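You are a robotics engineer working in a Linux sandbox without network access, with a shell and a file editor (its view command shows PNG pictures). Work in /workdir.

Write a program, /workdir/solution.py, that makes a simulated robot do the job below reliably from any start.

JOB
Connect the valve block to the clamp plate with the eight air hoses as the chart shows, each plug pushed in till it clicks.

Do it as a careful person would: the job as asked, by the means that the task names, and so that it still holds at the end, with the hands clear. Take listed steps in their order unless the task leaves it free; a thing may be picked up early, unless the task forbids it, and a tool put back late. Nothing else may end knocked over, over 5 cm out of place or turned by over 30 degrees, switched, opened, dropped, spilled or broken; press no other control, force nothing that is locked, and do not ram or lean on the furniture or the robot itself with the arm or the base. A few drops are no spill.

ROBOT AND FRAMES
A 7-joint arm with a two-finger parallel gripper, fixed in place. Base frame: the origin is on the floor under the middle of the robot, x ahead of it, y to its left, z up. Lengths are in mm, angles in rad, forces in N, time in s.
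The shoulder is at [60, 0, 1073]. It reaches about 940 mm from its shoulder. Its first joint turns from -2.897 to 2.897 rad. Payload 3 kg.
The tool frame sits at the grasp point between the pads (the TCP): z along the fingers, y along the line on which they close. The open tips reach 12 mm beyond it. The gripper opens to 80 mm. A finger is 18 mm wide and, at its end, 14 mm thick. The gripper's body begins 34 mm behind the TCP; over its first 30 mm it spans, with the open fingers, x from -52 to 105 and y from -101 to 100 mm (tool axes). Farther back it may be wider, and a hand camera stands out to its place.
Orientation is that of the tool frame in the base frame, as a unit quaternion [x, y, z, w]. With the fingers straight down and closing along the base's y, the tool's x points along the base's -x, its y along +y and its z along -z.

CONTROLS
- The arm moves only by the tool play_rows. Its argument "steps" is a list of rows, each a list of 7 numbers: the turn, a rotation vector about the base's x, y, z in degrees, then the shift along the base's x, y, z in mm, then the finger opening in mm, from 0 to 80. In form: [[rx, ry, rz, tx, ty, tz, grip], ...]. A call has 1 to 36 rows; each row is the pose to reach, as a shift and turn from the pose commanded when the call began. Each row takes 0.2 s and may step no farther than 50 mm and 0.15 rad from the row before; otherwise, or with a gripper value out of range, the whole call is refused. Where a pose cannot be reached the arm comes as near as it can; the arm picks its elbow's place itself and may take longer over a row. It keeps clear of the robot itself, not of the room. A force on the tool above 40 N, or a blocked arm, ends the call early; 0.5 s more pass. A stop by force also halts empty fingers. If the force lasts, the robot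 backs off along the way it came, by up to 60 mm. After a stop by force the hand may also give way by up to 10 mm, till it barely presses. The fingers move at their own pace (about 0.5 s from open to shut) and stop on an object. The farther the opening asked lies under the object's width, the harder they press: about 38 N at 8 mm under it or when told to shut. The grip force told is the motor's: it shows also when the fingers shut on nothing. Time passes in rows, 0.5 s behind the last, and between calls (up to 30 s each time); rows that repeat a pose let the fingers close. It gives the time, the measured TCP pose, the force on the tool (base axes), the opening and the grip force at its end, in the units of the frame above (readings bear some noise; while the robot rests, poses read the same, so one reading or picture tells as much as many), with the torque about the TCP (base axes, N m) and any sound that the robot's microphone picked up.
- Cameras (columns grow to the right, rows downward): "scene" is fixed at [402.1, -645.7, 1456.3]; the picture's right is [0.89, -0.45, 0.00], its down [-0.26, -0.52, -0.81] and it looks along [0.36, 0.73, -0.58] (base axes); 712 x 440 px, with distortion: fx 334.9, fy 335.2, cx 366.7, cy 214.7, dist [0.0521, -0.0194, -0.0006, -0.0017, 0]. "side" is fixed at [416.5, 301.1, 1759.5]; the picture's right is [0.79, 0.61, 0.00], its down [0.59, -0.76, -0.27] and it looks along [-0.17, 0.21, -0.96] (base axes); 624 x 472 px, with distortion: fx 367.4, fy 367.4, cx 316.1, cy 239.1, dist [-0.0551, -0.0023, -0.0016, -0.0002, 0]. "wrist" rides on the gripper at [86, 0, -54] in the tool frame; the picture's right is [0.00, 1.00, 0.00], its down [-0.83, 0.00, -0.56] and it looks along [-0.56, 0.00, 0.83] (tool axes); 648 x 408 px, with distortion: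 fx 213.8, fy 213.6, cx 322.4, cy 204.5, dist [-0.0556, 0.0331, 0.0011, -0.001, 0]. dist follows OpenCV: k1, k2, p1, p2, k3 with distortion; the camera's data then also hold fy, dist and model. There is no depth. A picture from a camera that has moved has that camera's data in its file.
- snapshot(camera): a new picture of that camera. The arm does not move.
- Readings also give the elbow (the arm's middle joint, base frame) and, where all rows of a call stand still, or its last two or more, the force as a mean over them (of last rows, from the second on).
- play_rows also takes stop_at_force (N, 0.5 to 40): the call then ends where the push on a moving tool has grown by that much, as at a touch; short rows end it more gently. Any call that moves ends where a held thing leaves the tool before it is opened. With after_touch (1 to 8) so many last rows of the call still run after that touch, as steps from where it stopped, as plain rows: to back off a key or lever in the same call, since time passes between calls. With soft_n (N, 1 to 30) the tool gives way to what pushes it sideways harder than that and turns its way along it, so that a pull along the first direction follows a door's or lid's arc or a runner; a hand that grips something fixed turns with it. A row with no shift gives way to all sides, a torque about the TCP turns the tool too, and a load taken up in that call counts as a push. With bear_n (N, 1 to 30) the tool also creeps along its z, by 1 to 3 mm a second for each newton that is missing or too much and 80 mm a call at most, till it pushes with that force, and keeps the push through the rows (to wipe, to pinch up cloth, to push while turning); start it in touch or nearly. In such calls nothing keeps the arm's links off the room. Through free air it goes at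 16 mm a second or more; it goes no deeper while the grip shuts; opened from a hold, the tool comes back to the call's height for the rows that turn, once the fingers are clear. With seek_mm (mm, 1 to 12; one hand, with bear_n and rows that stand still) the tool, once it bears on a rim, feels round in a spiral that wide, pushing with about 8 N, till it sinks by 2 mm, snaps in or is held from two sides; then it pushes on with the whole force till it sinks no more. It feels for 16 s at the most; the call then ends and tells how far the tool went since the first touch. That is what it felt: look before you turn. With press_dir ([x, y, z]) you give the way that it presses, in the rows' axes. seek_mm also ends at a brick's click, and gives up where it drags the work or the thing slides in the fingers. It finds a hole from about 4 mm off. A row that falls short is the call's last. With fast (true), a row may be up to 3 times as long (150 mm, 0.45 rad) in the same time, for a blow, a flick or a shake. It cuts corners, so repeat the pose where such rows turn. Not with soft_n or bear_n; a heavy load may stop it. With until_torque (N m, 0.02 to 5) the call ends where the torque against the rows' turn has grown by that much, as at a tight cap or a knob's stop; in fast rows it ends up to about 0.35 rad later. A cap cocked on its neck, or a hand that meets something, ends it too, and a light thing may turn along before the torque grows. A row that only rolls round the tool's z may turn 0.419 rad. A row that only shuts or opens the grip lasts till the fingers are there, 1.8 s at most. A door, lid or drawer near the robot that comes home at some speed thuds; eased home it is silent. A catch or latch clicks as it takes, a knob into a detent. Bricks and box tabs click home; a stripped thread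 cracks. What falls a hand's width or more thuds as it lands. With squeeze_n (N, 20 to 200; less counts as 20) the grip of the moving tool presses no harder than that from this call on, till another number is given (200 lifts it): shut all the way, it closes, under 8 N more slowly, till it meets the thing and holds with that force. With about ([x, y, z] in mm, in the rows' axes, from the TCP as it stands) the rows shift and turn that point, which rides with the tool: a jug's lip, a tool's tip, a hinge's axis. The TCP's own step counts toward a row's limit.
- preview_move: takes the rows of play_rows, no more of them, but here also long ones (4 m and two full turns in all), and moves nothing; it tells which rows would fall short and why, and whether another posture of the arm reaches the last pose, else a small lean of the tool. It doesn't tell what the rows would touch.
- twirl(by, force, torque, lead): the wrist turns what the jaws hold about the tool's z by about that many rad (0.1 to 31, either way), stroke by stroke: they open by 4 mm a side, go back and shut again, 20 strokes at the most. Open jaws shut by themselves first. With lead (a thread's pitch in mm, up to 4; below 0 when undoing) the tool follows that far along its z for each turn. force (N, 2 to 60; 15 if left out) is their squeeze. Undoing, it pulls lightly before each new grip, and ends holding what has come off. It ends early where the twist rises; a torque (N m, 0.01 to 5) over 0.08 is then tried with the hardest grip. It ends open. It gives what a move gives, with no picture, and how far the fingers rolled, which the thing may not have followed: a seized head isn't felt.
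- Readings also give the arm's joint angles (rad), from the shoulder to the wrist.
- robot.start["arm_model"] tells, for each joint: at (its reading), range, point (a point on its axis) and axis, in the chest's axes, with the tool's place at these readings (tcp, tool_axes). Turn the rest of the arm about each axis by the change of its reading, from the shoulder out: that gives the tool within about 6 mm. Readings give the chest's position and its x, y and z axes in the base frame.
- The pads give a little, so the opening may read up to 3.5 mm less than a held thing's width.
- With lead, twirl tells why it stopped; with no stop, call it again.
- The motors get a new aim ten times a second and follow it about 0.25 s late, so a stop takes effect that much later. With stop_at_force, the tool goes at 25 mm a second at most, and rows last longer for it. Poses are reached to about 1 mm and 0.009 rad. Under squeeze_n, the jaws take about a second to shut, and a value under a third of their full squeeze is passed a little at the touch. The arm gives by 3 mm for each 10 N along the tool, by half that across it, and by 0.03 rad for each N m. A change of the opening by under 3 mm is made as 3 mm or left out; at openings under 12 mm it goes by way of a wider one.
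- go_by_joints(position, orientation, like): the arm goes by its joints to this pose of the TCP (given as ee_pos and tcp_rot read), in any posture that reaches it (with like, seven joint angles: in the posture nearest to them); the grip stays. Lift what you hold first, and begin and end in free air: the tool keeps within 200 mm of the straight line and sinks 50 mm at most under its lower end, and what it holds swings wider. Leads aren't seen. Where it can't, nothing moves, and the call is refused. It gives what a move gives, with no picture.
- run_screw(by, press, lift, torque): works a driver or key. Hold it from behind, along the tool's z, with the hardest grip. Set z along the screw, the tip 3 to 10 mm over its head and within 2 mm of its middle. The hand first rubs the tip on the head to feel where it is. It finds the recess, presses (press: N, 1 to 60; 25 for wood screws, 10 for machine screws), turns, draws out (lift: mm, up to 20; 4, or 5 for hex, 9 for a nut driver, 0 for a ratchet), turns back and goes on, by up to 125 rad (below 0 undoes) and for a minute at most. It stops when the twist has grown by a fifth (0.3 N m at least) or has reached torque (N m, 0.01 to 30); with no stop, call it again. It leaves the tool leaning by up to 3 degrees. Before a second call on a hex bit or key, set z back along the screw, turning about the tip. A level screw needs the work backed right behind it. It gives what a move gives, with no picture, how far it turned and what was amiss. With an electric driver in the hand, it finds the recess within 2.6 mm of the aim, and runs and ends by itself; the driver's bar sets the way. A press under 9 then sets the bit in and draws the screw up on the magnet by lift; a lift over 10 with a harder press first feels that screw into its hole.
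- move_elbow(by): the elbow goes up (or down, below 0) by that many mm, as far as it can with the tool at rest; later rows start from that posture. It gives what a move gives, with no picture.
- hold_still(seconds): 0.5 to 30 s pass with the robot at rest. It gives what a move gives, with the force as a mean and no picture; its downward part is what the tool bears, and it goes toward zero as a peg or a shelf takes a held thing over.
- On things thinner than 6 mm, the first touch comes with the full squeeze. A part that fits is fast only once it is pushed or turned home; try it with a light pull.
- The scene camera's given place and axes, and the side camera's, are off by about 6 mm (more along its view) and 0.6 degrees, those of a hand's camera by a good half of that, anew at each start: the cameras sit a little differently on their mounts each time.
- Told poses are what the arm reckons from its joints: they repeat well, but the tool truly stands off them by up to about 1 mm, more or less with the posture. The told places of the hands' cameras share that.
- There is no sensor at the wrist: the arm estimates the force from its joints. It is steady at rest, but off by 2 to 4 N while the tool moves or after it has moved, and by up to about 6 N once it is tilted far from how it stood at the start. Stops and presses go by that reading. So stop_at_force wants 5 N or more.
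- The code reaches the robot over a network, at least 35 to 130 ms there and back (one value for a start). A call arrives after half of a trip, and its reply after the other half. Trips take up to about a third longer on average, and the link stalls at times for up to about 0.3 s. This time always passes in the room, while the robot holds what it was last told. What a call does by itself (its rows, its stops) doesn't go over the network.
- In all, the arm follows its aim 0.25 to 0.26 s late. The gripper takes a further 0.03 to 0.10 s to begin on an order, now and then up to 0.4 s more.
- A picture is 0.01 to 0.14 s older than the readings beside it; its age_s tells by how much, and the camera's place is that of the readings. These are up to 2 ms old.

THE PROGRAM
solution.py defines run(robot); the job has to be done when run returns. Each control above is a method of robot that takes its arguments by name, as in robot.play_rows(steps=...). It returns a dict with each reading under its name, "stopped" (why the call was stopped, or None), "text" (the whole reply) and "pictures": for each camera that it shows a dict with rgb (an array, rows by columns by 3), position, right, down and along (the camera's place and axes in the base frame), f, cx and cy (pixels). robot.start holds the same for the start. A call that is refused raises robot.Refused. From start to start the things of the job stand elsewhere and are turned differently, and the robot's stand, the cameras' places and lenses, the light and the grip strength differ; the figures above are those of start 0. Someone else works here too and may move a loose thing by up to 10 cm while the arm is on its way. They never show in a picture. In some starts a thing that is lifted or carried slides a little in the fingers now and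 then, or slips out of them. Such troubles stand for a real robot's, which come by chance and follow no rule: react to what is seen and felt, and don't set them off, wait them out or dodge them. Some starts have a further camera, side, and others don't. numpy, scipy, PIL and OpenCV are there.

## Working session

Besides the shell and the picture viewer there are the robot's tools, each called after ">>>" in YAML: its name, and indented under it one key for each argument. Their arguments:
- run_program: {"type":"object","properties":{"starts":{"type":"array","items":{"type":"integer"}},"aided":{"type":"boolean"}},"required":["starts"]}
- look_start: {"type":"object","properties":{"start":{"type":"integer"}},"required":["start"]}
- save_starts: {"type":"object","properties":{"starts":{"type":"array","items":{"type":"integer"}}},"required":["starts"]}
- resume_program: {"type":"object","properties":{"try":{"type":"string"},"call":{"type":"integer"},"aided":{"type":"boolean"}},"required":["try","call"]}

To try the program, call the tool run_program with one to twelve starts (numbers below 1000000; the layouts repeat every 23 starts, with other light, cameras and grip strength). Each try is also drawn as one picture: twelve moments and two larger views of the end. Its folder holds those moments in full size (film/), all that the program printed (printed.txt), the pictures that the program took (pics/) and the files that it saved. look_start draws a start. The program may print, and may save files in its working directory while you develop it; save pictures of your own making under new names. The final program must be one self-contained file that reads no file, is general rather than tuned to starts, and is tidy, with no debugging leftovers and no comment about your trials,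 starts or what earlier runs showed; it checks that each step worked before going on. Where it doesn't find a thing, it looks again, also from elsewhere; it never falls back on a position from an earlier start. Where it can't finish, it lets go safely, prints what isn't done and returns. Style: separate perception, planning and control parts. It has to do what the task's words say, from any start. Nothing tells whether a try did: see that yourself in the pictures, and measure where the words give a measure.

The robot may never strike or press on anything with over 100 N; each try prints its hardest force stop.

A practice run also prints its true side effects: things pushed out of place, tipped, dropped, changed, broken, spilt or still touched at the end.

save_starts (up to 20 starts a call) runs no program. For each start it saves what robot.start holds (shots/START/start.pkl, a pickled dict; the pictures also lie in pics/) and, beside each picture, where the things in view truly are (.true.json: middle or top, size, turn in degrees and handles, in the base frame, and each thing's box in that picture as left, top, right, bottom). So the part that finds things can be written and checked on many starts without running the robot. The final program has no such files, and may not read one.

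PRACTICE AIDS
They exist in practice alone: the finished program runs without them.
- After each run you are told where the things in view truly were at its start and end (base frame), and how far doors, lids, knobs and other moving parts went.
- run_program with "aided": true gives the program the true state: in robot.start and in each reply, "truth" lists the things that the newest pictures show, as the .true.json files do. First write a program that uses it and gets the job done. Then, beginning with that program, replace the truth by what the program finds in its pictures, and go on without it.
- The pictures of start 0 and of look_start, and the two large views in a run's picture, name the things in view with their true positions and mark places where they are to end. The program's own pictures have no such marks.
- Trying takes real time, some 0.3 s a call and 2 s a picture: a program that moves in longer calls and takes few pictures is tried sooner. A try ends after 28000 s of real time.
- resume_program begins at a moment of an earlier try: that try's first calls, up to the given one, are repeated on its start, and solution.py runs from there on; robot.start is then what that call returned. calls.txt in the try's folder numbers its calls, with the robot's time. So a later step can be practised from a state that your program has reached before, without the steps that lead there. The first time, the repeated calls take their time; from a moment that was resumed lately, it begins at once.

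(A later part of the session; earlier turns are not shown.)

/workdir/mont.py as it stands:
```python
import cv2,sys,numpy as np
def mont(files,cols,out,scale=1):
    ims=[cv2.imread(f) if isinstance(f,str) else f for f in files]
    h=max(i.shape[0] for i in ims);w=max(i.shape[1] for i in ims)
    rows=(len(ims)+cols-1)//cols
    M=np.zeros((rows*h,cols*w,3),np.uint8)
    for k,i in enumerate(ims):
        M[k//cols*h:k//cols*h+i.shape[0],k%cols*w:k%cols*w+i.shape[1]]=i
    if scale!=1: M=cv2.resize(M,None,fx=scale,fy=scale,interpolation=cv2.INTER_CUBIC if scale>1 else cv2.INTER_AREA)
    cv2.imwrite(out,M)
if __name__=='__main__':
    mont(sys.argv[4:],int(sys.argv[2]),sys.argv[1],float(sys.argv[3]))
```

```bash
cd /workdir; cat src/45_hoses.py; cat t_task.py; cat mkx.py; cat exp_log.py; cat e2.py
```

```text
# ======================================================================================
# Perception: which plugs share a hose
# ======================================================================================

TRACE_STEPS = 79
TRACE_STEP = HOSE_LENGTH / TRACE_STEPS
TRACE_SLACK = 5            # steps by which a hose may seem longer or shorter than it is
# Costs are counted in steps of a course on which no hose is seen.
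HIDDEN_PLUG, HIDDEN_HOSE = 48.0, 93.0


class Trace:
    """All likely courses of the hose that leaves a plug, found by a beam search in one view."""

    def __init__(self, plug, view, steps=TRACE_STEPS + TRACE_SLACK):
        own = cv2.GaussianBlur(view.tint[plug.colour], (0, 0), 0.8)
        other = view.tint[other_colour(plug.colour)]
        lack = np.clip(1 - 1.1 * own, 0, 1) * (1 - 0.7 * ndimage.maximum_filter(other, 5))
        bends = np.radians([-14.0, -6.0, 0.0, 6.0, 14.0])
        tail = plug.at(TAIL_END)
        points, angles, costs, curls = tail[None], np.radians([plug.yaw + 180.0]), np.zeros(1), np.zeros(1)
        self.layers = [(points, angles, costs, np.zeros(1, int))]
        for step in range(1, steps + 1):
            parents = np.repeat(np.arange(len(costs)), len(bends))
            bend = np.tile(bends, len(costs))
            angles, curls = angles[parents] + bend, 0.7 * curls[parents] + 0.3 * np.degrees(bend)
            points = points[parents] + TRACE_STEP * np.c_[np.cos(angles), np.sin(angles), 0 * angles]
            points[:, 2] = HOSE_RADIUS + (tail[2] - HOSE_RADIUS) * np.exp(-(step * TRACE_STEP / 80.0) ** 2)
            gaps = np.where(view.shows(points), view.sample(lack, points[None])[0], 0.6)
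            kinks = (bend / np.radians(20.0)) ** 2 + (np.maximum(np.abs(curls) - 6.0, 0.0) / 3.0) ** 2
            costs = costs[parents] + gaps + kinks
            order = np.argsort(costs)
            cells = np.round(np.c_[points[order, :2] / [2.5, 2.5], angles[order] / np.radians(7.0)]) @ [1e6, 1e3, 1]
            keep = order[np.sort(np.unique(cells, return_index=True)[1])[:1500]]
            points, angles, costs, curls = points[keep], angles[keep], costs[keep], curls[keep]
            self.layers.append((points, angles, costs, parents[keep]))

    def course(self, step, index):
        points = []
        for layer in self.layers[step::-1]:
            points.append(layer[0][index])
            index = layer[3][index]
        return np.array(points[::-1])

    def toward(self, plug):
        """Cost and course of the best way to another plug."""
        options = []
        for step in range(TRACE_STEPS - TRACE_SLACK, TRACE_STEPS + TRACE_SLACK + 1):
            points, angles, costs, _ = self.layers[step]
            miss = np.linalg.norm(points[:, :2] - plug.at(TAIL_END)[:2], axis=1)
            total = (costs + (miss / 5.0) ** 2 + (wrapped(np.degrees(angles) - plug.yaw) / 20.0) ** 2
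                     + 0.25 * (step - TRACE_STEPS) ** 2)
            options.append((total.min(), step, total.argmin()))
        cost, step, index = min(options)
        return cost, self.course(step, index)

    def open_ended(self):
        """Cost and course of the greater part of the hose, wherever it goes on to."""
        return 2 * self.layers[TRACE_STEPS // 2][2][0], self.course(3 * TRACE_STEPS // 4, 0)


@dataclass
class Hose:
    """A hose that is not fully connected: its loose plugs, and the port that holds its other
    plug, if any. Of a stray hose only one plug is in view, be it loose or in the port.
    The course begins at the first plug. Any other reading of the picture costs margin more."""
    colour: str
    plugs: list
    course: np.ndarray
    port: tuple = None
    stray: bool = False
    margin: float = 0.0

    @property
    def doubt(self):
        return float(np.exp(-self.margin / 3.0))

    def course_from(self, plug):
        return self.course if plug is self.plugs[0] else self.course[::-1]


def former_hose(plug, hoses):
    """The hose of an earlier survey that had a plug just where this one lies."""
    for hose in hoses:
        for old in hose.plugs:
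            if old.is_near(plug, 7.0) and abs(wrapped(old.yaw - plug.yaw)) < 15:
                return hose
    return None


def hose_options(view, plugs, anchors, earlier):
    """Each hose that there may be: what it costs to believe in it, its ends, and the hose."""
    traces = [Trace(plug, view) for plug in plugs]
    surprise = [100.0 * plug.weakness for plug in plugs]
    owners = [former_hose(plug, earlier) for plug in plugs]
    bonds = [min(0.7 * owner.margin, 25.0) if owner else 0.0 for owner in owners]
    for i, plug in enumerate(plugs):
        cost, course = traces[i].open_ended()
        hidden = HIDDEN_PLUG - 15.0 * bool(owners[i] and owners[i].stray)
        yield cost + surprise[i] + hidden, {i}, Hose(plug.colour, [plug], course, stray=True)
        for j in range(i):
            cost, course = traces[i].toward(plugs[j])
            cost = min(cost, traces[j].toward(plug)[0] + 5.0) + min(bonds[i], bonds[j]) * (owners[i] is not owners[j])
            yield cost + surprise[i] + surprise[j], {i, j}, Hose(plug.colour, [plug, plugs[j]], course)
    for port, seated in anchors.items():
        trace = Trace(seated, view)
        cost, course = trace.open_ended()
        hidden = HIDDEN_PLUG - 10.0 * any(hose.stray and hose.port == port for hose in earlier)
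        yield min(cost, 25.0) + hidden, {port}, Hose(seated.colour, [seated], course, port, stray=True)
        for i, plug in enumerate(plugs):
            cost, course = trace.toward(plug)
            course = course[::-1] if cost < 50.0 else traces[i].open_ended()[1]
            torn = bonds[i] if owners[i] and owners[i].port != port else 0.0
            yield min(cost, 50.0) + surprise[i] + torn, {i, port}, Hose(plug.colour, [plug], course, port)


def pair_plugs(view, plugs, anchors, count, earlier):
    """Sorts plugs of one colour into count hoses.

    anchors maps each port that holds one end of a hose to the plug in it. A hose with both
    plugs hidden is left out.
    """
    options = [option for option in hose_options(view, plugs, anchors, earlier) if option[0] < HIDDEN_HOSE]

    def choices(start, used, loose):
        yield []
        for k in range(start, len(options)):
            _, ends, hose = options[k]
            if not ends & used and (hose.port or loose):
                for rest in choices(k + 1, used | ends, loose - (hose.port is None)):
                    yield [options[k]] + rest

    def total(choice):
        return sum(cost - HIDDEN_HOSE for cost, _, _ in choice)

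    ranked = sorted(choices(0, set(), count - len(anchors)), key=total)
    for _, ends, hose in ranked[0]:
        rival = next(choice for choice in ranked if all(ends != other for _, other, _ in choice))
        hose.margin = total(rival) - total(ranked[0])
    return [hose for _, _, hose in ranked[0]]


def clutter(views, points):
    """Whether a hose or plug is seen at the points, by the first view that shows each."""
    taken = np.zeros(points.shape[:2], bool)
    for view in views[::-1]:
        tinted = np.maximum(view.sample(view.tint[BLUE], points), view.sample(view.tint[YELLOW], points)) > 0.45
        taken = np.where(view.shows_openly(points), tinted, taken)
    return taken


class Surroundings:
    """How much room there is on either side of a plug and the hose behind it.

    Stations are counted from the middle of the sleeve toward the pin, so the hose has negative ones.
    """

    def __init__(self, plug, course, views, others):
        self.plug = plug
        line = np.vstack([plug.at([PIN_END + 10.0, TAIL_END]), course[2:]])
        along = PIN_END + 10.0 - np.r_[0, np.cumsum(np.linalg.norm(np.diff(line, axis=0), axis=1))]
        self.stations = np.arange(PIN_END + 10.0, max(along[-1], -370.0), -2.0)
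        self.points = np.column_stack([np.interp(-self.stations, -along, column) for column in line.T])
        forward = -ndimage.gaussian_filter1d(self.points, 3.0, axis=0, order=1, mode="nearest")
        self.yaws = np.degrees(np.arctan2(forward[:, 1], forward[:, 0]))
        self.radii = np.where((self.stations > -SLEEVE_HALF - 3) & (self.stations < COLLAR_END + 3),
                              SLEEVE_RADIUS, np.where(self.stations > TAIL_END - 2, 4.5, HOSE_RADIUS))
        left = unit(np.cross([0, 0, 1], forward))
        offsets = np.arange(-45.0, 45.1, 0.5)
        grid = self.points[:, None] + offsets[:, None] * left[:, None]
        taken = clutter(views, grid)
        bulky = np.zeros_like(taken)
        for other in others:
            for station, radius in ((-5.0, 7.5), (3.0, 7.5), (11.0, 7.5), (21.0, 3.0), (27.0, 3.0)):
                bulky |= np.linalg.norm((grid - other.at(station))[..., :2], axis=-1) < radius
        if plug.place[2] > SLEEVE_RADIUS + 3.0 and plug.match > 0.74:      # hoses under it aren't in the way
            taken &= (self.stations < TAIL_END)[:, None]
        beside = np.abs(offsets) > self.radii[:, None] + 2.0
        self.room, self.room_over_hoses = (
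            np.column_stack([np.where(blocked & beside & (side * offsets > 0), np.abs(offsets), 45.0).min(axis=1)
                             for side in (1, -1)]) for blocked in (taken & (grid[..., 1] < -4.0) | bulky, bulky))

    def at(self, station):
        """Place, direction and radius there."""
        here = np.abs(self.stations - station).argmin()
        return self.points[here], self.yaws[here], self.radii[np.abs(self.stations - station) <= 5.0].max()

    def gaps(self, station, over_hoses=False):
        """The gaps for a finger on the left and on the right."""
        room = self.room_over_hoses if over_hoses else self.room
        return room[np.abs(self.stations - station) <= 10.0].min(axis=0) - self.at(station)[2]

    def is_crossed(self, start, end):
        """Whether something may lie across between two stations."""
        span = (self.stations >= start) & (self.stations <= end)
        return (self.room[span] - self.radii[span, None]).min(axis=0).max() < 4.0
from dev import *
cal=pickle.load(open('cal.pkl','rb'))
for s in range(23):
    b,m=cal[s]; fr=Frame(b[0].first-[0,0,30],b[0].yaw)
    v=View(pic(wrists(f'sv/{s}')[2]),fr,m)
    B=Bench([Block(fr.from_base(k.first),wrapped(k.yaw-fr.yaw)) for k in b],fr.from_base([60,0,1073]))
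    class A: robot=None
    J=Job(A,B,[1,0,3,2]); J.hoses=J.sort_into_hoses(v,J.loose_plugs(v))
    t=choose_task(B,J.links,J.hoses,lambda *c:J.trouble(v,*c))
    print(s,len(J.hoses),sum(h.stray for h in J.hoses),round(max(h.doubt for h in J.hoses),2),t[1].colour,t[1].place[:2].round(),t[2],round(upset(B,*t),1),round(B.stretch(Pose([507,-25,115],90,4))))
# mkx.py rundir call exp.py : build a resumable experiment (frame, mount and blocks baked in)
import glob,sys,pickle,re,numpy as np
d,call=sys.argv[1],int(sys.argv[2])
o,y,m=pickle.load(open(d+'/cal.pkl','rb'))
S=sorted(int(re.findall(r'state_(\d+)',f)[0]) for f in glob.glob(d+'/state_*.pkl'))
k=max([s for s in S if s<=call] or S[:1]); st=pickle.load(open(f'{d}/state_{k}.pkl','rb'))
src=''.join(open(f).read() for f in sorted(glob.glob('/workdir/src/*.py')))+'\n\n'+open('exp_log.py').read()
src+=f'''
NC[0]={call}
def resume(robot):
    arm=Arm(robot); arm.frame=Frame(np.array({list(map(float,o))}),{float(y)}); arm.mount=np.array({list(map(float,m))})
    blocks=[Block(np.array(f),y) for f,y in {[(list(map(float,f)),float(y)) for f,y in st['blocks']]}]
    job=Job(arm,Bench(blocks,arm.shoulder),[1,0,3,2]); job.seated.update({sorted(st['seated'])})
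    arm.reply=robot.hold_still(seconds=0.5); NC[0]+=1; arm.aim=arm.measured
    arm.opening=0.0 if arm.reply['grip_force']>10 else arm.reply['opening']
    return arm,job
'''
for f in sys.argv[3:]: src+='\n\n'+open(f).read()
open('/workdir/solution.py','w').write(src); compile(src,'s','exec'); print('state',k,sorted(st['seated']))
import time,pickle,os
np.set_printoptions(suppress=True,precision=1,linewidth=200)
LOG=open('log.txt','w'); T0=time.time(); NC=[0]; NP=[0]; ARM=[None]
def say(*a): print(*a,file=LOG,flush=True)
def fmt(x):
    if isinstance(x,Plug): return f'<{x.colour[0]} {x.place} y{x.yaw:.0f} p{x.pitch:.1f} m{x.match:.2f}>'
    if isinstance(x,Pose): return f'({x.place} y{x.yaw:.1f} p{x.pitch:.1f} r{x.roll:.1f})'
    if isinstance(x,Grasp): return f'Grasp{fmt(x.pose)} o{x.opening:.1f} s{x.station:.0f} c{x.cost:.1f} {np.round(x.sidestep) if x.sidestep else ""}'
    if isinstance(x,Pickup): return f'{fmt(x.plug)} db{x.draw_back} rest {x.rest.place if x.rest else None}'
    if isinstance(x,Hold): return f'Hold {x.place} p{x.pitch:.1f}'
    if isinstance(x,Hose): return f'Hose[{" ".join(map(fmt,x.plugs))} port {x.port} {"stray"*x.stray} doubt {x.doubt:.2f}]'
    if isinstance(x,(list,tuple)): return '['+', '.join(map(fmt,x))+']'
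    if isinstance(x,(View,Surroundings,Bench)): return '_'
    return str(x)
_SKIP=('t','ee_pos','force','torque','opening','grip_force','stopped','text','tcp_rot','joint angles','elbow','chest position','chest axes','truth','pictures',"joints allow a turn about the tool's z of",'mean force')
_play=Arm.play
def play(self,steps,**o):
    ok=_play(self,steps,**o); r=self.reply; NC[0]+=1; ARM[0]=self
    ex={k:str(v)[:70] for k,v in r.items() if k not in _SKIP and not k.startswith('stopped')}
    say(f"    #{NC[0]} {r['t']:.0f}s n{len(steps)}",fmt(self.pose),'F',self.frame.rotation.inv().apply(r['force']).round(),'o',r['opening'],r['grip_force'],{k:v for k,v in o.items() if k!='press_dir'} or '',('STOP '+r['stopped'][:110]) if r['stopped'] else '',ex or '')
    return ok
Arm.play=play
_st=Arm.straighten
def straighten(self):
    j=self.reply['joint angles']; r=self.reply; _st(self)
    if self.reply is not r: NC[0]+=1; say('NOTE joints',j[0],j[2],'>',self.reply['joint angles'][0],self.reply['joint angles'][2],self.reply['stopped'] or '')
Arm.straighten=straighten
_look=Arm.look
def look(self,*p,**o):
    v=_look(self,*p,**o); NC[0]+=1; NP[0]+=1; say(f'    #{NC[0]} pic {NP[0]}'); return v
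Arm.look=look
def _wrap(cls,name,pre=True):
    f=getattr(cls,name)
    def g(self,*a,**k):
        if pre: say(f'  > {name}',fmt(a))
        r=f(self,*a,**k); say(f'  < {name}',fmt(r),'' if pre else fmt(a)); return r
    setattr(cls,name,g)
for n in ('examine','take','shift','put_aside','stroke','haul','plug_in','insert'):
    if hasattr(Hand,n): _wrap(Hand,n)
_wrap(Hand,'check_hold',False)
_survey=Job.survey
def survey(self,*a,**k):
    v=_survey(self,*a,**k); say(f'SURVEY call {NC[0]} pic {NP[0]} wall {time.time()-T0:.0f} seated {sorted(self.seated)}')
    pickle.dump((self.arm.frame.origin,self.arm.frame.yaw,self.arm.mount),open('cal.pkl','wb'))
    pickle.dump(dict(blocks=[(b.first,b.yaw) for b in self.bench.blocks],seated=self.seated,shoulder=self.bench.shoulder),open(f'state_{NC[0]}.pkl','wb'))
    o=np.clip(v.sample(np.asarray(v.picture['rgb'],np.float32)[...,:3],level_grid(np.arange(-160,740,1.),np.arange(60,-360,-1.),4.)),0,255).astype(np.uint8)[...,::-1].copy()
    px=lambda p:(int(round(p[0]+160)),int(round(60-p[1])))
    for h,k in zip(self.hoses,[(0,0,255),(0,170,0),(255,0,255),(0,0,0)]*2):
        if h.port or h.doubt>.05 or len(h.plugs)<2: say('  ',fmt(h))
        cv2.polylines(o,[np.array([px(p) for p in h.course])],False,k,1,cv2.LINE_AA)
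        for p in h.plugs: cv2.circle(o,px(p.place),4,k,-1)
    cv2.putText(o,f'{NC[0]} n{len(self.seated)}',(5,25),0,.8,(0,0,255),2); cv2.imwrite(f'map_{NC[0]:04d}.jpg',o)
    return v
Job.survey=survey
_choose=choose_task
def choose_task(*a):
    r=_choose(*a); say('TASK',fmt(r[1:]) if r else None); return r
_sur=Job.surroundings
def surroundings(self,plug,guess,course,views):
    r=_sur(self,plug,guess,course,views)
    if len(views)>1: say('  gaps',r.gaps(0),r.gaps(0,True),'crossed',r.is_crossed(-8,30))
    return r
Job.surroundings=surroundings

_ls=looks_seated
def looks_seated(seated,view):
    seen=fit_plug(seated,[view],(8.0,1.5,0.01,3.0,0.01)); off=(seated.place-seen.place)@seated.axis
    r=_ls(seated,view); close=view.position[2]<250
    if close or not r: say('NOTE' if not r else 'seat',f'{"close" if close else "far"} x{seated.place[0]:.0f} {off:.1f} m{seen.match:.2f}')
    return r
_ho=hose_offset
def hose_offset(*a):
    r=_ho(*a); say('NOTE off',r); return r
_fh=Arm.feel_for_hole
def feel_for_hole(self,*a): say('NOTE seek'); return _fh(self,*a)
Arm.feel_for_hole=feel_for_hole
_step=Job.step
def step(self):
    try: return _step(self)
    except self.arm.robot.Refused as e: say('NOTE refused',str(e)[:100]); raise
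Job.step=step

JOB=[None]
_ji=Job.__init__
def _init(self,*a): _ji(self,*a); JOB[0]=self
Job.__init__=_init
def truth_check(robot):
    job=JOB[0]; T=robot.snapshot(camera='scene').get('truth')
    if not T or not job: return
    ports=[(b,i) for b in (0,1) for i in range(8)]; out=[]
    for t in T:
        if 'air hose' in t['name']: out.append([])
        elif 'hose plug' in t['name'] and out:
            p=job.arm.frame.from_base(t['centre']); k=min(ports,key=lambda k:np.linalg.norm(job.bench.seated_plug(k).at(6.)-p))
            d=p-job.bench.seated_plug(k).at(6.); out[-1].append(k if np.linalg.norm(d)<3 else tuple(p.round().astype(int).tolist()))
    good=sum(tuple(sorted(h)) in job.links for h in out)
    say(f'TRUTH {good}/8',[h for h in out if tuple(sorted(h)) not in job.links])
_run=run
def run(robot):
    _run(robot); job=JOB[0]
    if job:
        v=job.survey(); say('TRUTH links',*[f"{Trace(job.bench.seated_plug(a),v).toward(job.bench.seated_plug(b))[0]:.0f}" for a,b in job.links],'open',job.open_links())
    truth_check(robot)
MOST_ROUNDS=60
```

```bash
cd /workdir; ls runs | tail -15; python3 sm.py runs/027_start317 | head -80
```

```text
024_start229
025_start212
026_start212
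027_start299
027_start302
027_start304
027_start306
027_start309
027_start314
027_start316
027_start317
027_start319
027_start327
027_start340
027_start363
== runs/027_start317
20/p10 n0 b(-22,-25,179).93>00 g30,38 rake
31/p13 n0 b(-22,-72,192).89>00 g2,38 shift s16
45/p16 n0 b(-42,-78,193).93>00 g38,38 s4 {seek} OK7
73/p22 n1 b(418,-25,20).91>12 g38,17 rake
84/p25 n1 b(424,-60,13).87>12 g38,2 s0[-20. -0.] {seek} OK7
115/p31 n2 stray stray y(91,-65,176).87>01 g12,38 s0 {seek} OK7
144/p37 n3 stray doubt0.03 y(477,-93,6).78>13 g4,12 s0[26. 6.] OK4
171/p43 n4 y(595,-111,2).88>17 z8.4p-2.2 g38,38 s0 {seek} OK6 {joints 0.977 0.456 > 1.328 0.058 }
199/p49 n5 stray y(123,-135,177).86>05 g10,2 s0[-28. -8.] MISS
215/p54 n5 stray y(128,-136,176).80>05 g8,2 s0[-30. -10.] MISS
233/p59 n5 stray y(129,-137,176).75>05 g8,2 shift s0
252/p64 n5 stray y(135,-110,159).80>05 z11.4p-7.1 g38,38 s-4 OK5
278/p70 n6 stray b(533,-152,4).94>16 g38,38 s0 {seek} OK6
305/p76 n7 stray b(109,-167,171).93>04 g30,34 s0 OK4
330/p82 n8 stray y(322,-120,7).54>11 UNSEEN
338/p86 n8 stray y(505,-63,17).61>11 UNSEEN
346/p90 n8 b(25,-208,180).94>02 g12,38 s0 OK4
371/p96 n9 stray b(480,-196,3).92>10 g38,28 s0 OK4
396/p102 n10 stray y(506,-64,18).58>11 UNSEEN
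404/p106 n10 stray y(382,-94,25).50>11 UNSEEN
412/p110 n10 y(25,-239,181).88>03 g23,38 s0 {seek} OK5
438/p116 n11 stray doubt0.15 y(497,-245,355).80>11 g38,26 shift s0
456/p121 n11 stray y(498,-230,-4).79>11 g38,38 s0 OK5
482/p127 n12 stray y(506,-64,17).50>15 UNSEEN
490/p131 n12 b(555,-283,-1).94>14 g38,38 s0 OK4
515/p137 n13 stray b(66,-276,193).95>06 g38,38 s0 {seek} OK7
543/p143 n14 stray y(133,-115,167).51>07 UNSEEN
551/p147 n14 stray y(390,-93,22).52>15 UNSEEN
559/p151 n14 none
565/p154 n14 stray y(347,-109,196).56>07 UNSEEN
573/p158 n14 none
579/p161 n14 stray y(504,-65,17).51>15 g38,2 X shift s0 MISS
594/p166 n14 stray y(335,-115,63).56>15 UNSEEN
602/p170 n14 stray y(506,-63,18).56>15 UNSEEN
611/p174 n14
TRUTH links 22 21 22 30 18 20 20 7256 open [((0, 7), (1, 5))]
```

```bash
cd /workdir; cat maps.py; python3 maps.py runs/027_start317 2 0.9 0 5 6 7 11 12 13 15; grep -n "Hose\[\|^TASK\|^SURVEY" runs/027_start317/log.txt | sed -n 8,50p | cut -c1-220
```

```text
import sys,glob
from mont import mont
# maps.py dir cols scale [idx...]
F=sorted(glob.glob(sys.argv[1]+'/map_*.jpg'))
if len(sys.argv)>4: F=[F[int(k)] for k in sys.argv[4:]]
mont(F,int(sys.argv[2]),'v/m.png',float(sys.argv[3])); print(len(F))
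8
106:   Hose[<b [417.6 -25.    7.5] y20 p0.0 m0.91> port (0, 0)  doubt 0.00]
107:TASK [<b [417.6 -25.    7.5] y20 p0.0 m0.91>, [1, 2]]
124:SURVEY call 84 pic 25 wall 355 seated [(0, 0)]
125:   Hose[<b [424.  -60.3   7.5] y13 p0.0 m0.87> port (0, 0)  doubt 0.00]
126:TASK [<b [424.  -60.3   7.5] y13 p0.0 m0.87>, [1, 2]]
169:SURVEY call 115 pic 31 wall 470 seated [(0, 0), (1, 2)]
170:   Hose[<y [ 598.1 -108.5    7.5] y3 p0.0 m0.86> port None stray doubt 0.01]
171:   Hose[<y [516.7 -60.3   7.5] y11 p0.0 m0.74> port None stray doubt 0.00]
172:TASK [<y [ 91.4 -65.2   7.5] y176 p0.0 m0.87>, [0, 1]]
213:SURVEY call 144 pic 37 wall 625 seated [(0, 0), (0, 1), (1, 2)]
214:   Hose[<y [ 597.7 -108.8    7.5] y2 p0.0 m0.85> port None stray doubt 0.00]
215:   Hose[<y [477.3 -92.8   7.5] y6 p0.0 m0.78> port (0, 1)  doubt 0.03]
216:TASK [<y [477.3 -92.8   7.5] y6 p0.0 m0.78>, [1, 3]]
254:SURVEY call 171 pic 43 wall 743 seated [(0, 0), (0, 1), (1, 2), (1, 3)]
255:   Hose[<y [ 70.7 -93.7   7.5] y154 p0.0 m0.51> <y [509.6 -63.3   7.5] y14 p0.0 m0.77> port None  doubt 0.36]
256:TASK [<y [ 595.  -110.9    7.5] y2 p0.0 m0.88>, [1, 7]]
296:SURVEY call 199 pic 49 wall 857 seated [(0, 0), (0, 1), (1, 2), (1, 3), (1, 7)]
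297:   Hose[<y [510.5 -63.6   7.5] y13 p0.0 m0.76> port None stray doubt 0.00]
298:   Hose[<y [ 122.9 -135.3    7.5] y177 p0.0 m0.86> port (1, 7)  doubt 0.00]
299:TASK [<y [ 122.9 -135.3    7.5] y177 p0.0 m0.86>, [0, 5]]
323:SURVEY call 215 pic 54 wall 912 seated [(0, 0), (0, 1), (1, 2), (1, 3), (1, 7)]
324:   Hose[<y [510.  -63.3   7.5] y14 p0.0 m0.79> port None stray doubt 0.00]
325:   Hose[<y [ 128.1 -136.2    7.5] y176 p0.0 m0.80> port (1, 7)  doubt 0.00]
326:TASK [<y [ 128.1 -136.2    7.5] y176 p0.0 m0.80>, [0, 5]]
352:SURVEY call 233 pic 59 wall 1017 seated [(0, 0), (0, 1), (1, 2), (1, 3), (1, 7)]
353:   Hose[<y [511.2 -62.6   7.5] y14 p0.0 m0.80> port None stray doubt 0.00]
354:   Hose[<y [ 128.6 -136.9    7.5] y176 p0.0 m0.75> port (1, 7)  doubt 0.00]
355:TASK [<y [ 128.6 -136.9    7.5] y176 p0.0 m0.75>, [0, 5]]
384:SURVEY call 252 pic 64 wall 1095 seated [(0, 0), (0, 1), (1, 2), (1, 3), (1, 7)]
385:   Hose[<y [509.1 -61.9   7.5] y14 p0.0 m0.76> port None stray doubt 0.01]
386:   Hose[<y [ 134.7 -110.     7.5] y159 p0.0 m0.80> port (1, 7)  doubt 0.00]
387:TASK [<y [ 134.7 -110.     7.5] y159 p0.0 m0.80>, [0, 5]]
424:SURVEY call 278 pic 70 wall 1206 seated [(0, 0), (0, 1), (0, 5), (1, 2), (1, 3), (1, 7)]
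425:   Hose[<y [511.  -62.8   7.5] y15 p0.0 m0.78> port None stray doubt 0.00]
426:TASK [<b [ 533.2 -151.6    7.5] y4 p0.0 m0.94>, [1, 6]]
465:SURVEY call 305 pic 76 wall 1300 seated [(0, 0), (0, 1), (0, 5), (1, 2), (1, 3), (1, 6), (1, 7)]
466:   Hose[<b [ 109.2 -167.4    7.5] y171 p0.0 m0.93> port (1, 6)  doubt 0.00]
467:   Hose[<y [508.7 -63.2   7.5] y15 p0.0 m0.75> port None stray doubt 0.00]
468:TASK [<b [ 109.2 -167.4    7.5] y171 p0.0 m0.93>, [0, 4]]
504:SURVEY call 330 pic 82 wall 1396 seated [(0, 0), (0, 1), (0, 4), (0, 5), (1, 2), (1, 3), (1, 6), (1, 7)]
505:   Hose[<y [ 322.2 -120.4    7.5] y7 p0.0 m0.54> port None stray doubt 0.45]
506:TASK [<y [ 322.2 -120.4    7.5] y7 p0.0 m0.54>, [1, 1]]
517:SURVEY call 338 pic 86 wall 1450 seated [(0, 0), (0, 1), (0, 4), (0, 5), (1, 2), (1, 3), (1, 6), (1, 7)]
```

View /workdir/v/m.png

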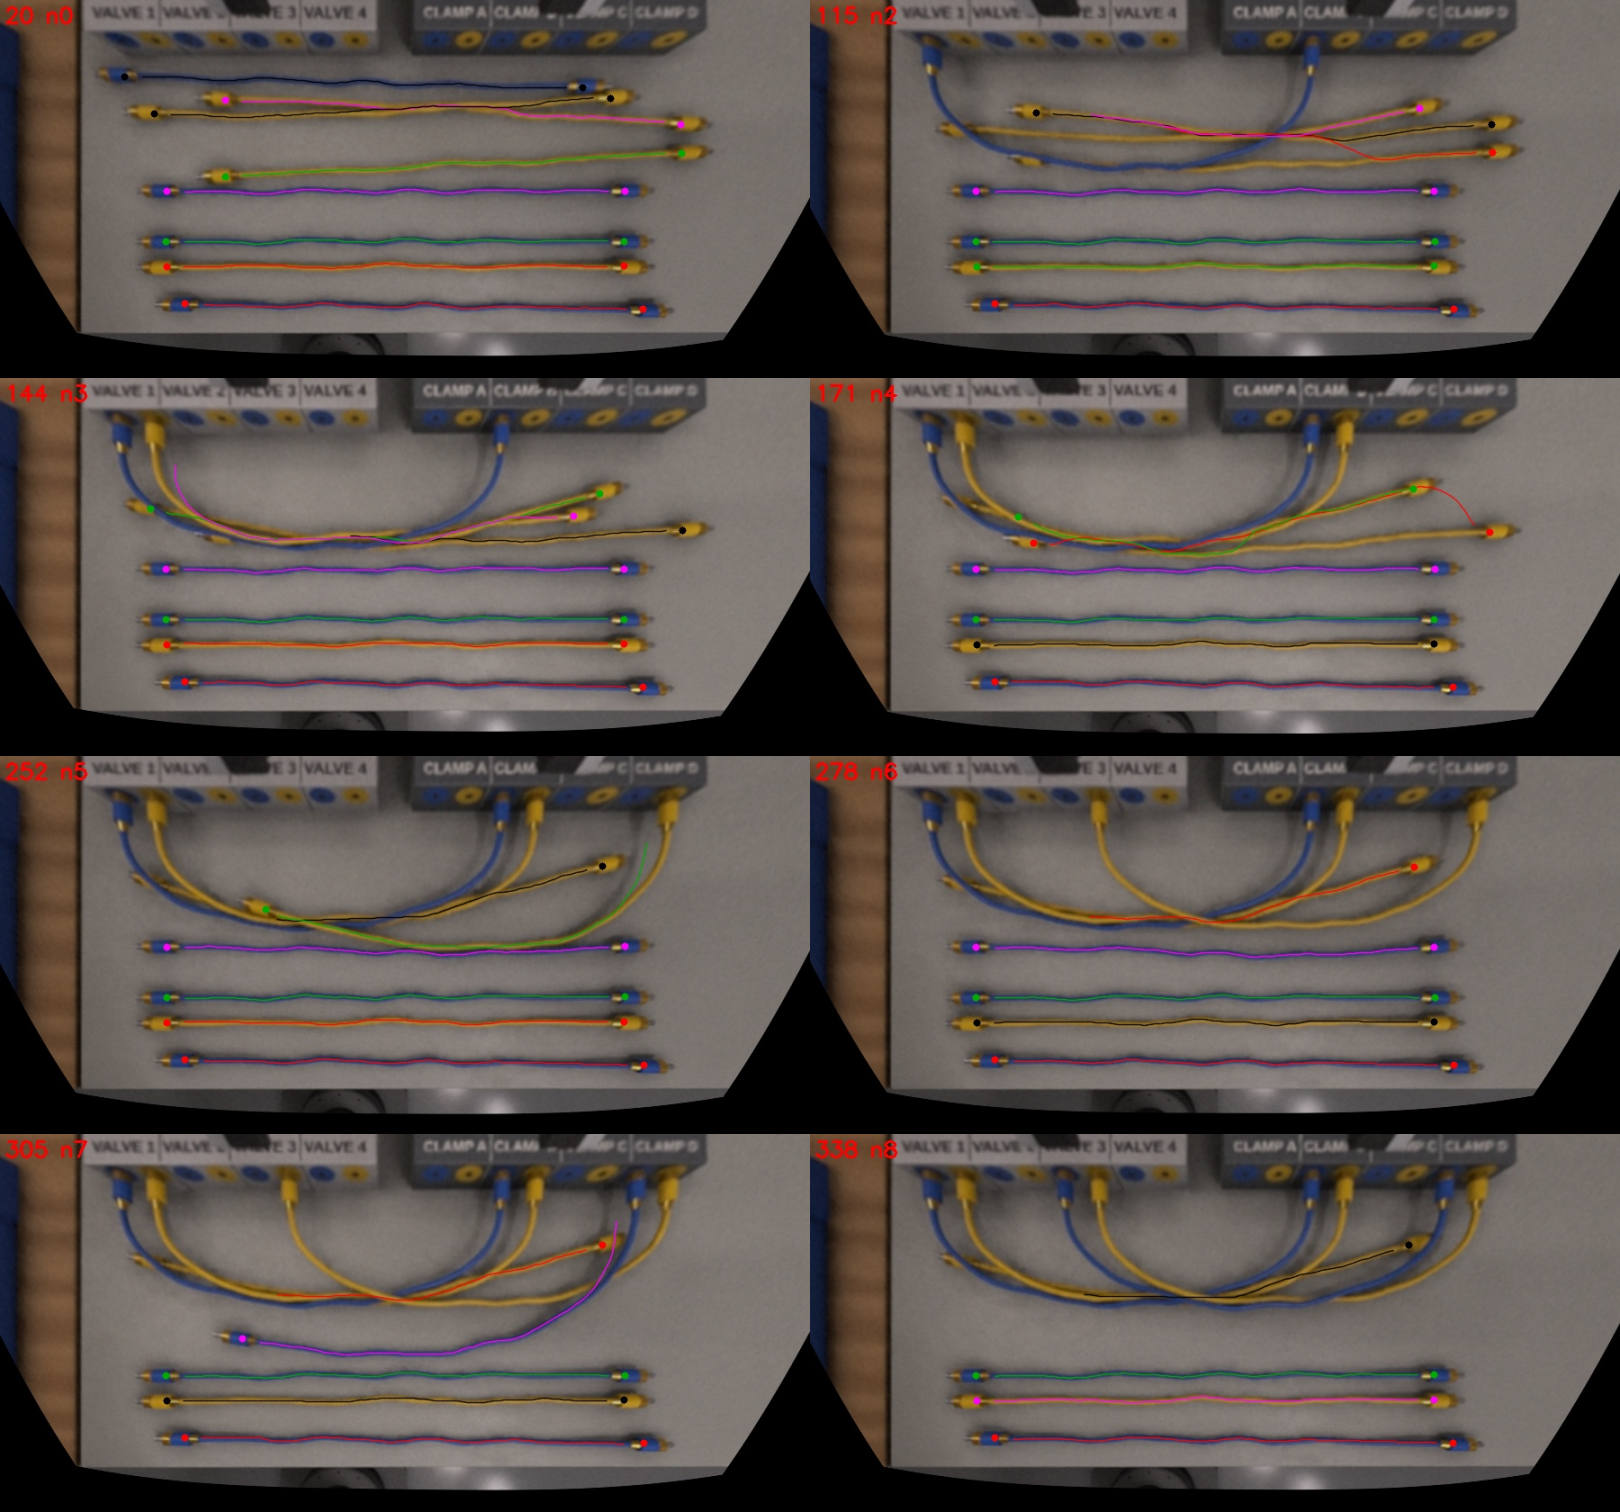

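```bash
cd /workdir; cat t_off.py; cat dev.py; cat src/40_plugs.py
```

```text
import re,sys,glob,pickle,numpy as np
src=''.join(open(f).read() for f in sorted(glob.glob('/workdir/src/*.py'))); exec(src)
np.set_printoptions(suppress=True,precision=1,linewidth=200)
def nums(s): return np.array([float(x) for x in re.findall(r'-?\d+\.?\d*',s)])
for d in sys.argv[1:]:
    st=pickle.load(open(sorted(glob.glob(d+'/state_*.pkl'))[0],'rb'))
    bench=Bench([Block(*b) for b in st['blocks']],st['shoulder'])
    L=open(d+'/log.txt').read().splitlines(); out=[]
    for l in L:
        if '> insert' in l:
            n=nums(l); hold=Hold(BLUE,n[:3],n[3]); port=(int(n[4]),int(n[5])); seek=None; sk=False; poses=[]
        elif l.startswith('NOTE seek'): sk=True
        elif l.startswith('    #') and 'pic' not in l[:16]:
            n=nums(l[l.index('(['):l.index(') F')]); last=Pose(n[:3],*n[3:6])
            if 'seek_mm' in l: seek=last
        elif '< insert' in l:
            home=bench.seated_plug(port); e=hold.plug(last).at(PIN_MIDDLE)-home.at(PIN_MIDDLE)
            out.append(f"{port[0]}{port[1]}{'s' if sk else ' '}{'' if 'True' in l else 'X'}[{e[0]:4.1f} {e[1]:4.1f} {e[2]:4.1f}]")
    print(d[-2:],' '.join(sorted(out)))
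import glob,json,cv2,numpy as np,pickle,time,sys,os
from mont import mont
_src=''.join(open(f).read() for f in sorted(glob.glob('/workdir/src/*.py')))
open('/workdir/built.py','w').write(_src)
from built import *
np.set_printoptions(suppress=True,precision=2,linewidth=170)
def pic(png):
    p=json.load(open(png[:-4]+'.json')); p['rgb']=cv2.imread(png)[...,::-1].copy(); return p
def wrists(d): return sorted(glob.glob(f'{d}/pics/*wrist.png'),key=lambda f:int(os.path.basename(f).split('_')[0]))
def runviews(d):
    o,y,m=pickle.load(open(d+'/cal.pkl','rb')); fr=Frame(o,y)
    F=wrists(d); return F,(lambda k: View(pic(F[k]),fr,m))
def u8(a): return np.clip(a*255,0,255).astype(np.uint8)
def patchpic(p,v):
    e,w=expected_patches(p,v); s=seen_patches(p,v)
    rows=[u8(v.sample(v.rgb,plug_patch(p,v))*.6)[...,::-1]]+[np.dstack([u8(e[i]),u8(s[i]),u8(s[i])]) for i in (0,1)]
    return cv2.resize(np.hstack(rows),None,fx=8,fy=8,interpolation=cv2.INTER_NEAREST)


# ======================================================================================
# Perception: plugs
# ======================================================================================

@dataclass
class Plug:
    """The middle of a plug's sleeve, the way its pin points, and how well it was seen (0 to 1)."""
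    colour: str
    place: np.ndarray
    yaw: float
    pitch: float = 0.0
    match: float = 0.0

    @property
    def axis(self):
        return heading(self.yaw, self.pitch)

    @property
    def weakness(self):
        """How far the match falls short of what a plug in plain view gives."""
        return max((0.84 if self.colour == BLUE else 0.76) - self.match, 0.0)

    def at(self, along):
        return self.place + np.multiply.outer(along, self.axis)

    def shifted(self, offset):
        return replace(self, place=self.place + offset)

    def is_near(self, other, distance):
        return self.colour == other.colour and np.linalg.norm((self.place - other.place)[:2]) < distance

    def swivelled(self, yaw, pitch):
        """The plug turned about its pin to point another way."""
        return replace(self, place=self.at(PIN_MIDDLE) - heading(yaw, pitch) * PIN_MIDDLE, yaw=yaw, pitch=pitch)

    def seen_at_height(self, view, z):
        """The plug moved along a view's line of sight to another height."""
        sight = self.place - view.position
        return self.shifted(sight * (z - self.place[2]) / sight[2])


# A plug from back to front: start, end, radius, and whether that part is coloured or brass.
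PLUG_PARTS = [(-40.0, TAIL_END, HOSE_RADIUS, 1, 0), (TAIL_END, -14.0, 3.4, 0, 1), (-14.0, -SLEEVE_HALF, 4.3, 0, 1),
              (-SLEEVE_HALF, -8.5, 6.15, 1, 0), (-8.5, 9.45, 7.45, 1, 0), (9.45, 13.5, 6.9, 0, 1),
              (13.5, 17.9, 6.3, 0, 1), (17.9, PIN_END, 3.0, 0, 0)]
PATCH_ALONG, PATCH_ACROSS = np.meshgrid(np.arange(-32.0, 34.1), np.arange(-12.0, 12.1))


def plug_patch(plug, view):
    """A grid of points in the plane through the plug's axis that faces the camera."""
    across = unit(np.cross(plug.axis, plug.place - view.position))
    return plug.at(PATCH_ALONG) + PATCH_ACROSS[..., None] * across


def plug_maps(plug, view):
    return view.tint[plug.colour], view.tint[BRASS if plug.colour == YELLOW else YELLOW]


def expected_patches(plug, view):
    """How the patch should look in the plug's two maps, and how much each cell counts."""
    coloured, brass, body = np.zeros((3,) + PATCH_ALONG.shape)
    sight = plug.place - view.position
    lengthwise = sight @ plug.axis
    sideways = max(np.linalg.norm(np.cross(sight, plug.axis)), 0.3 * abs(lengthwise))
    for start, end, radius, is_coloured, is_brass in PLUG_PARTS[::-1 if lengthwise > 0 else 1]:
        bulge = np.sqrt(np.maximum(radius ** 2 - PATCH_ACROSS ** 2, 0)) / sideways
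        inside = np.minimum(PATCH_ALONG - start + bulge * abs(lengthwise + start),
                            end - PATCH_ALONG + bulge * abs(lengthwise + end))
        cover = np.clip(inside + 0.5, 0, 1) * np.clip(radius - np.abs(PATCH_ACROSS) + 0.5, 0, 1)
        coloured += cover * (max(is_coloured, is_brass * (plug.colour == YELLOW)) - coloured)
        brass += cover * (0.75 * is_brass - brass)
        body = np.maximum(body, cover)
    blur = 0.3 + 0.9 * np.linalg.norm(sight) / view.focal[0]
    expected = [cv2.GaussianBlur(patch, (0, 0), blur) for patch in (coloured, brass)]
    if plug.colour == BLUE:        # blue and brass cancel where they blur into each other
        expected = np.maximum([expected[0] - 2.5 * expected[1], expected[1] - 0.4 * expected[0]], 0)
    near = np.clip(3 * cv2.GaussianBlur(body, (0, 0), 1.5 + blur), 0, 1)
    return np.array(expected), np.array([near, 0.8 * cv2.GaussianBlur(body, (0, 0), blur)])


def seen_patches(plug, view):
    points = plug_patch(plug, view)
    return np.array([view.sample(image, points) for image in plug_maps(plug, view)])


def plug_match(plug, view, model=None):
    """Correlation of what is seen with what is expected."""
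    expected, weights = model or expected_patches(plug, view)
    a, b = (weights * (patch - np.average(patch, axis=(1, 2), weights=weights ** 2)[:, None, None])
            for patch in (expected, seen_patches(plug, view)))
    ab, aa, bb = np.sum([a * b, a * a, b * b], axis=(2, 3))
    return float(np.mean(ab / np.sqrt(aa * (bb + 2.0))))


def fit_plug(plug, views, leeway=(20.0, 20.0, 0.01, 20.0, 0.01), rounds=2):
    """The pose that best explains the views.

    leeway tells how far the truth may be from the given plug: along it, across it, upward,
    in yaw and in pitch.
    """
    views = [view for view in views if view.shows(plug.at([TAIL_END, COLLAR_END])).all()]
    if not views:
        return replace(plug, match=0.0)
    leeway = np.array(leeway)
    free = np.flatnonzero(leeway > 0.05)
    level = np.array([heading(plug.yaw), heading(plug.yaw + 90), [0, 0, 1]])

    def moved(x):
        return replace(plug, place=plug.place + x[:3] @ level, yaw=plug.yaw + x[3], pitch=plug.pitch + x[4])

    def misfit(x):
        return np.concatenate([(weights * (seen_patches(moved(x), view) - expected)).ravel()
                               for view, (expected, weights) in zip(views, models)])

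    x = np.zeros(5)
    for _ in range(rounds):
        models = [expected_patches(moved(x), view) for view in views]
        for _ in range(5):
            errors = misfit(x)
            slopes = np.array([misfit(x + step) - misfit(x - step) for step in 0.5 * np.eye(5)[free]])
            trusted = slopes / (1 + (errors / 0.4) ** 2)
            stiffness = 1.0 / leeway[free] ** 2
            step = np.linalg.solve(trusted @ slopes.T + np.diag(stiffness + 0.01),
                                   -trusted @ errors - stiffness * x[free])
            x[free] += np.clip(step, -4, 4)
            if np.abs(step).max() < 0.05:
                break
    found = moved(x)
    return replace(found, match=float(np.mean([plug_match(found, view) for view in views])))


def level_grid(xs, ys, z):
    x, y = np.meshgrid(xs, ys)
    return np.dstack([x, y, np.full_like(x, z)])


def lack_of_hose(plug, view):
    """What to take off a plug's match because no hose is seen to leave its tail."""
    fan = np.array([heading(plug.yaw + 180.0 + swing) for swing in np.arange(-24.0, 25.0, 4.0)])
    points = plug.at(TAIL_END) + np.arange(4.0, 50.0, 3.0)[:, None, None] * fan
    own, other = (view.sample(view.tint[colour], points) for colour in (plug.colour, other_colour(plug.colour)))
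    seen = np.where(view.shows_openly(points), np.minimum(own + 0.5 * other, 0.7), 0.6)
    return 0.6 * max(0.6 - float(seen.mean(axis=0).max()), 0.0)


def sleeve_seeds(view, grid, colour):
    """The cells of a 1 mm grid where a colour is wider than a hose."""
    mask = (view.sample(view.tint[colour], grid) > 0.55).astype(np.uint8)
    depth = cv2.GaussianBlur(cv2.distanceTransform(mask, cv2.DIST_L2, 5), (0, 0), 1.5)
    peaks = np.argwhere((depth == ndimage.maximum_filter(depth, 7)) & (depth > 3.9) & (depth < 14))
    seeds = []
    for cell in sorted(map(tuple, peaks), key=lambda peak: -depth[peak]):
        if all(np.linalg.norm(grid[cell] - seed) > 8 for seed in seeds):
            seeds.append(grid[cell])
            if depth[cell] > 9.3:          # sleeves that touch
                seeds += [grid[cell] + heading(yaw) * SLEEVE_RADIUS for yaw in range(30, 360, 60)]
    return seeds[:50]


def find_plugs(view, grid, colours=(BLUE, YELLOW)):
    """The plugs that lie within a grid, the surest first."""
    found = []
    for colour in colours:
        for seed in sleeve_seeds(view, grid, colour):
            guesses = []
            for yaw in np.arange(0.0, 360.0, 18.0):
                plug = Plug(colour, seed, yaw)
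                model, lack = expected_patches(plug, view), lack_of_hose(plug, view)
                for shift in (-9.0, -4.5, 0.0, 4.5):
                    guess = replace(plug, place=plug.at(shift))
                    guesses.append(replace(guess, match=plug_match(guess, view, model) - lack))
            best = max(guesses, key=lambda guess: guess.match)
            if best.match > 0.3:
                plug = fit_plug(best, [view])
                found.append(replace(plug, match=plug.match - lack_of_hose(plug, view)))
    distinct = []
    for plug in sorted(found, key=lambda plug: -plug.match):
        if not any(plug.is_near(other, 12.0) for other in distinct):
            distinct.append(plug)
    return distinct


def find_again(guess, overview, close):
    """The plug of an overview as a close view shows it, at the height where the two agree, or None."""
    ticks = np.arange(-36.0, 36.0)
    grid = level_grid(guess.place[0] + ticks, guess.place[1] + ticks, guess.place[2])
    options = []
    for seen in find_plugs(close, grid, [guess.colour]) + [fit_plug(guess, [close])]:
        if seen.match > 0.55 and abs(wrapped(seen.yaw - guess.yaw)) < 35.0:
            for z in (SLEEVE_RADIUS, 15.0, 25.0):
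                lifted = seen.seen_at_height(close, z)
                miss = np.linalg.norm(lifted.place - guess.seen_at_height(overview, z).place)
                options.append((miss + 0.2 * z - 10.0 * seen.match, miss, lifted))
    _, miss, plug = min(options, key=lambda option: option[0], default=(0.0, np.inf, None))
    return plug if miss < 12.0 else None


def looks_seated(seated, view):
    """Whether a view shows a plug as deep in its port as the given one."""
    seen = fit_plug(seated, [view], (8.0, 1.5, 0.01, 3.0, 0.01))
    return seen.match > 0.5 and (seated.place - seen.place) @ seated.axis < 2.3


def measure_plug(plug, above, oblique):
    """The full pose of a plug that was found in the view from above."""
    guesses = [replace(plug.seen_at_height(above, z), pitch=pitch)
               for z in np.arange(SLEEVE_RADIUS, 34.0, 3.0) for pitch in (0.0, -12.0, 12.0)]
    guess = max(guesses, key=lambda guess: plug_match(guess, oblique))
    plug = fit_plug(guess, [above, oblique], (10.0, 10.0, 8.0, 10.0, 15.0), rounds=3)
    if plug.place[2] < SLEEVE_RADIUS + 2.2 and abs(plug.pitch) < 2.0:
        return replace(plug.seen_at_height(above, SLEEVE_RADIUS), pitch=0.0)
    plug = plug.seen_at_height(above, max(plug.place[2] - 0.5, SLEEVE_RADIUS))
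    return plug if plug.match > 0.74 else replace(plug, pitch=0.0)      # partly covered plugs only seem tilted


def hose_offset(view, colour, place, yaw):
    """How far to the left of a place the middle of the nearest hose is seen."""
    offsets = np.arange(-16.0, 16.1, 0.5)
    grid = place + np.arange(-8.0, 8.1, 2.0)[:, None, None] * heading(yaw) + offsets[:, None] * heading(yaw + 90)
    profile = view.sample(view.tint[colour], grid).mean(axis=0)
    fit = ndimage.gaussian_filter1d(profile, 4.0)
    best = (fit - 0.003 * offsets ** 2).argmax()
    return float(offsets[best]) if fit[best] > 0.4 else 0.0
```

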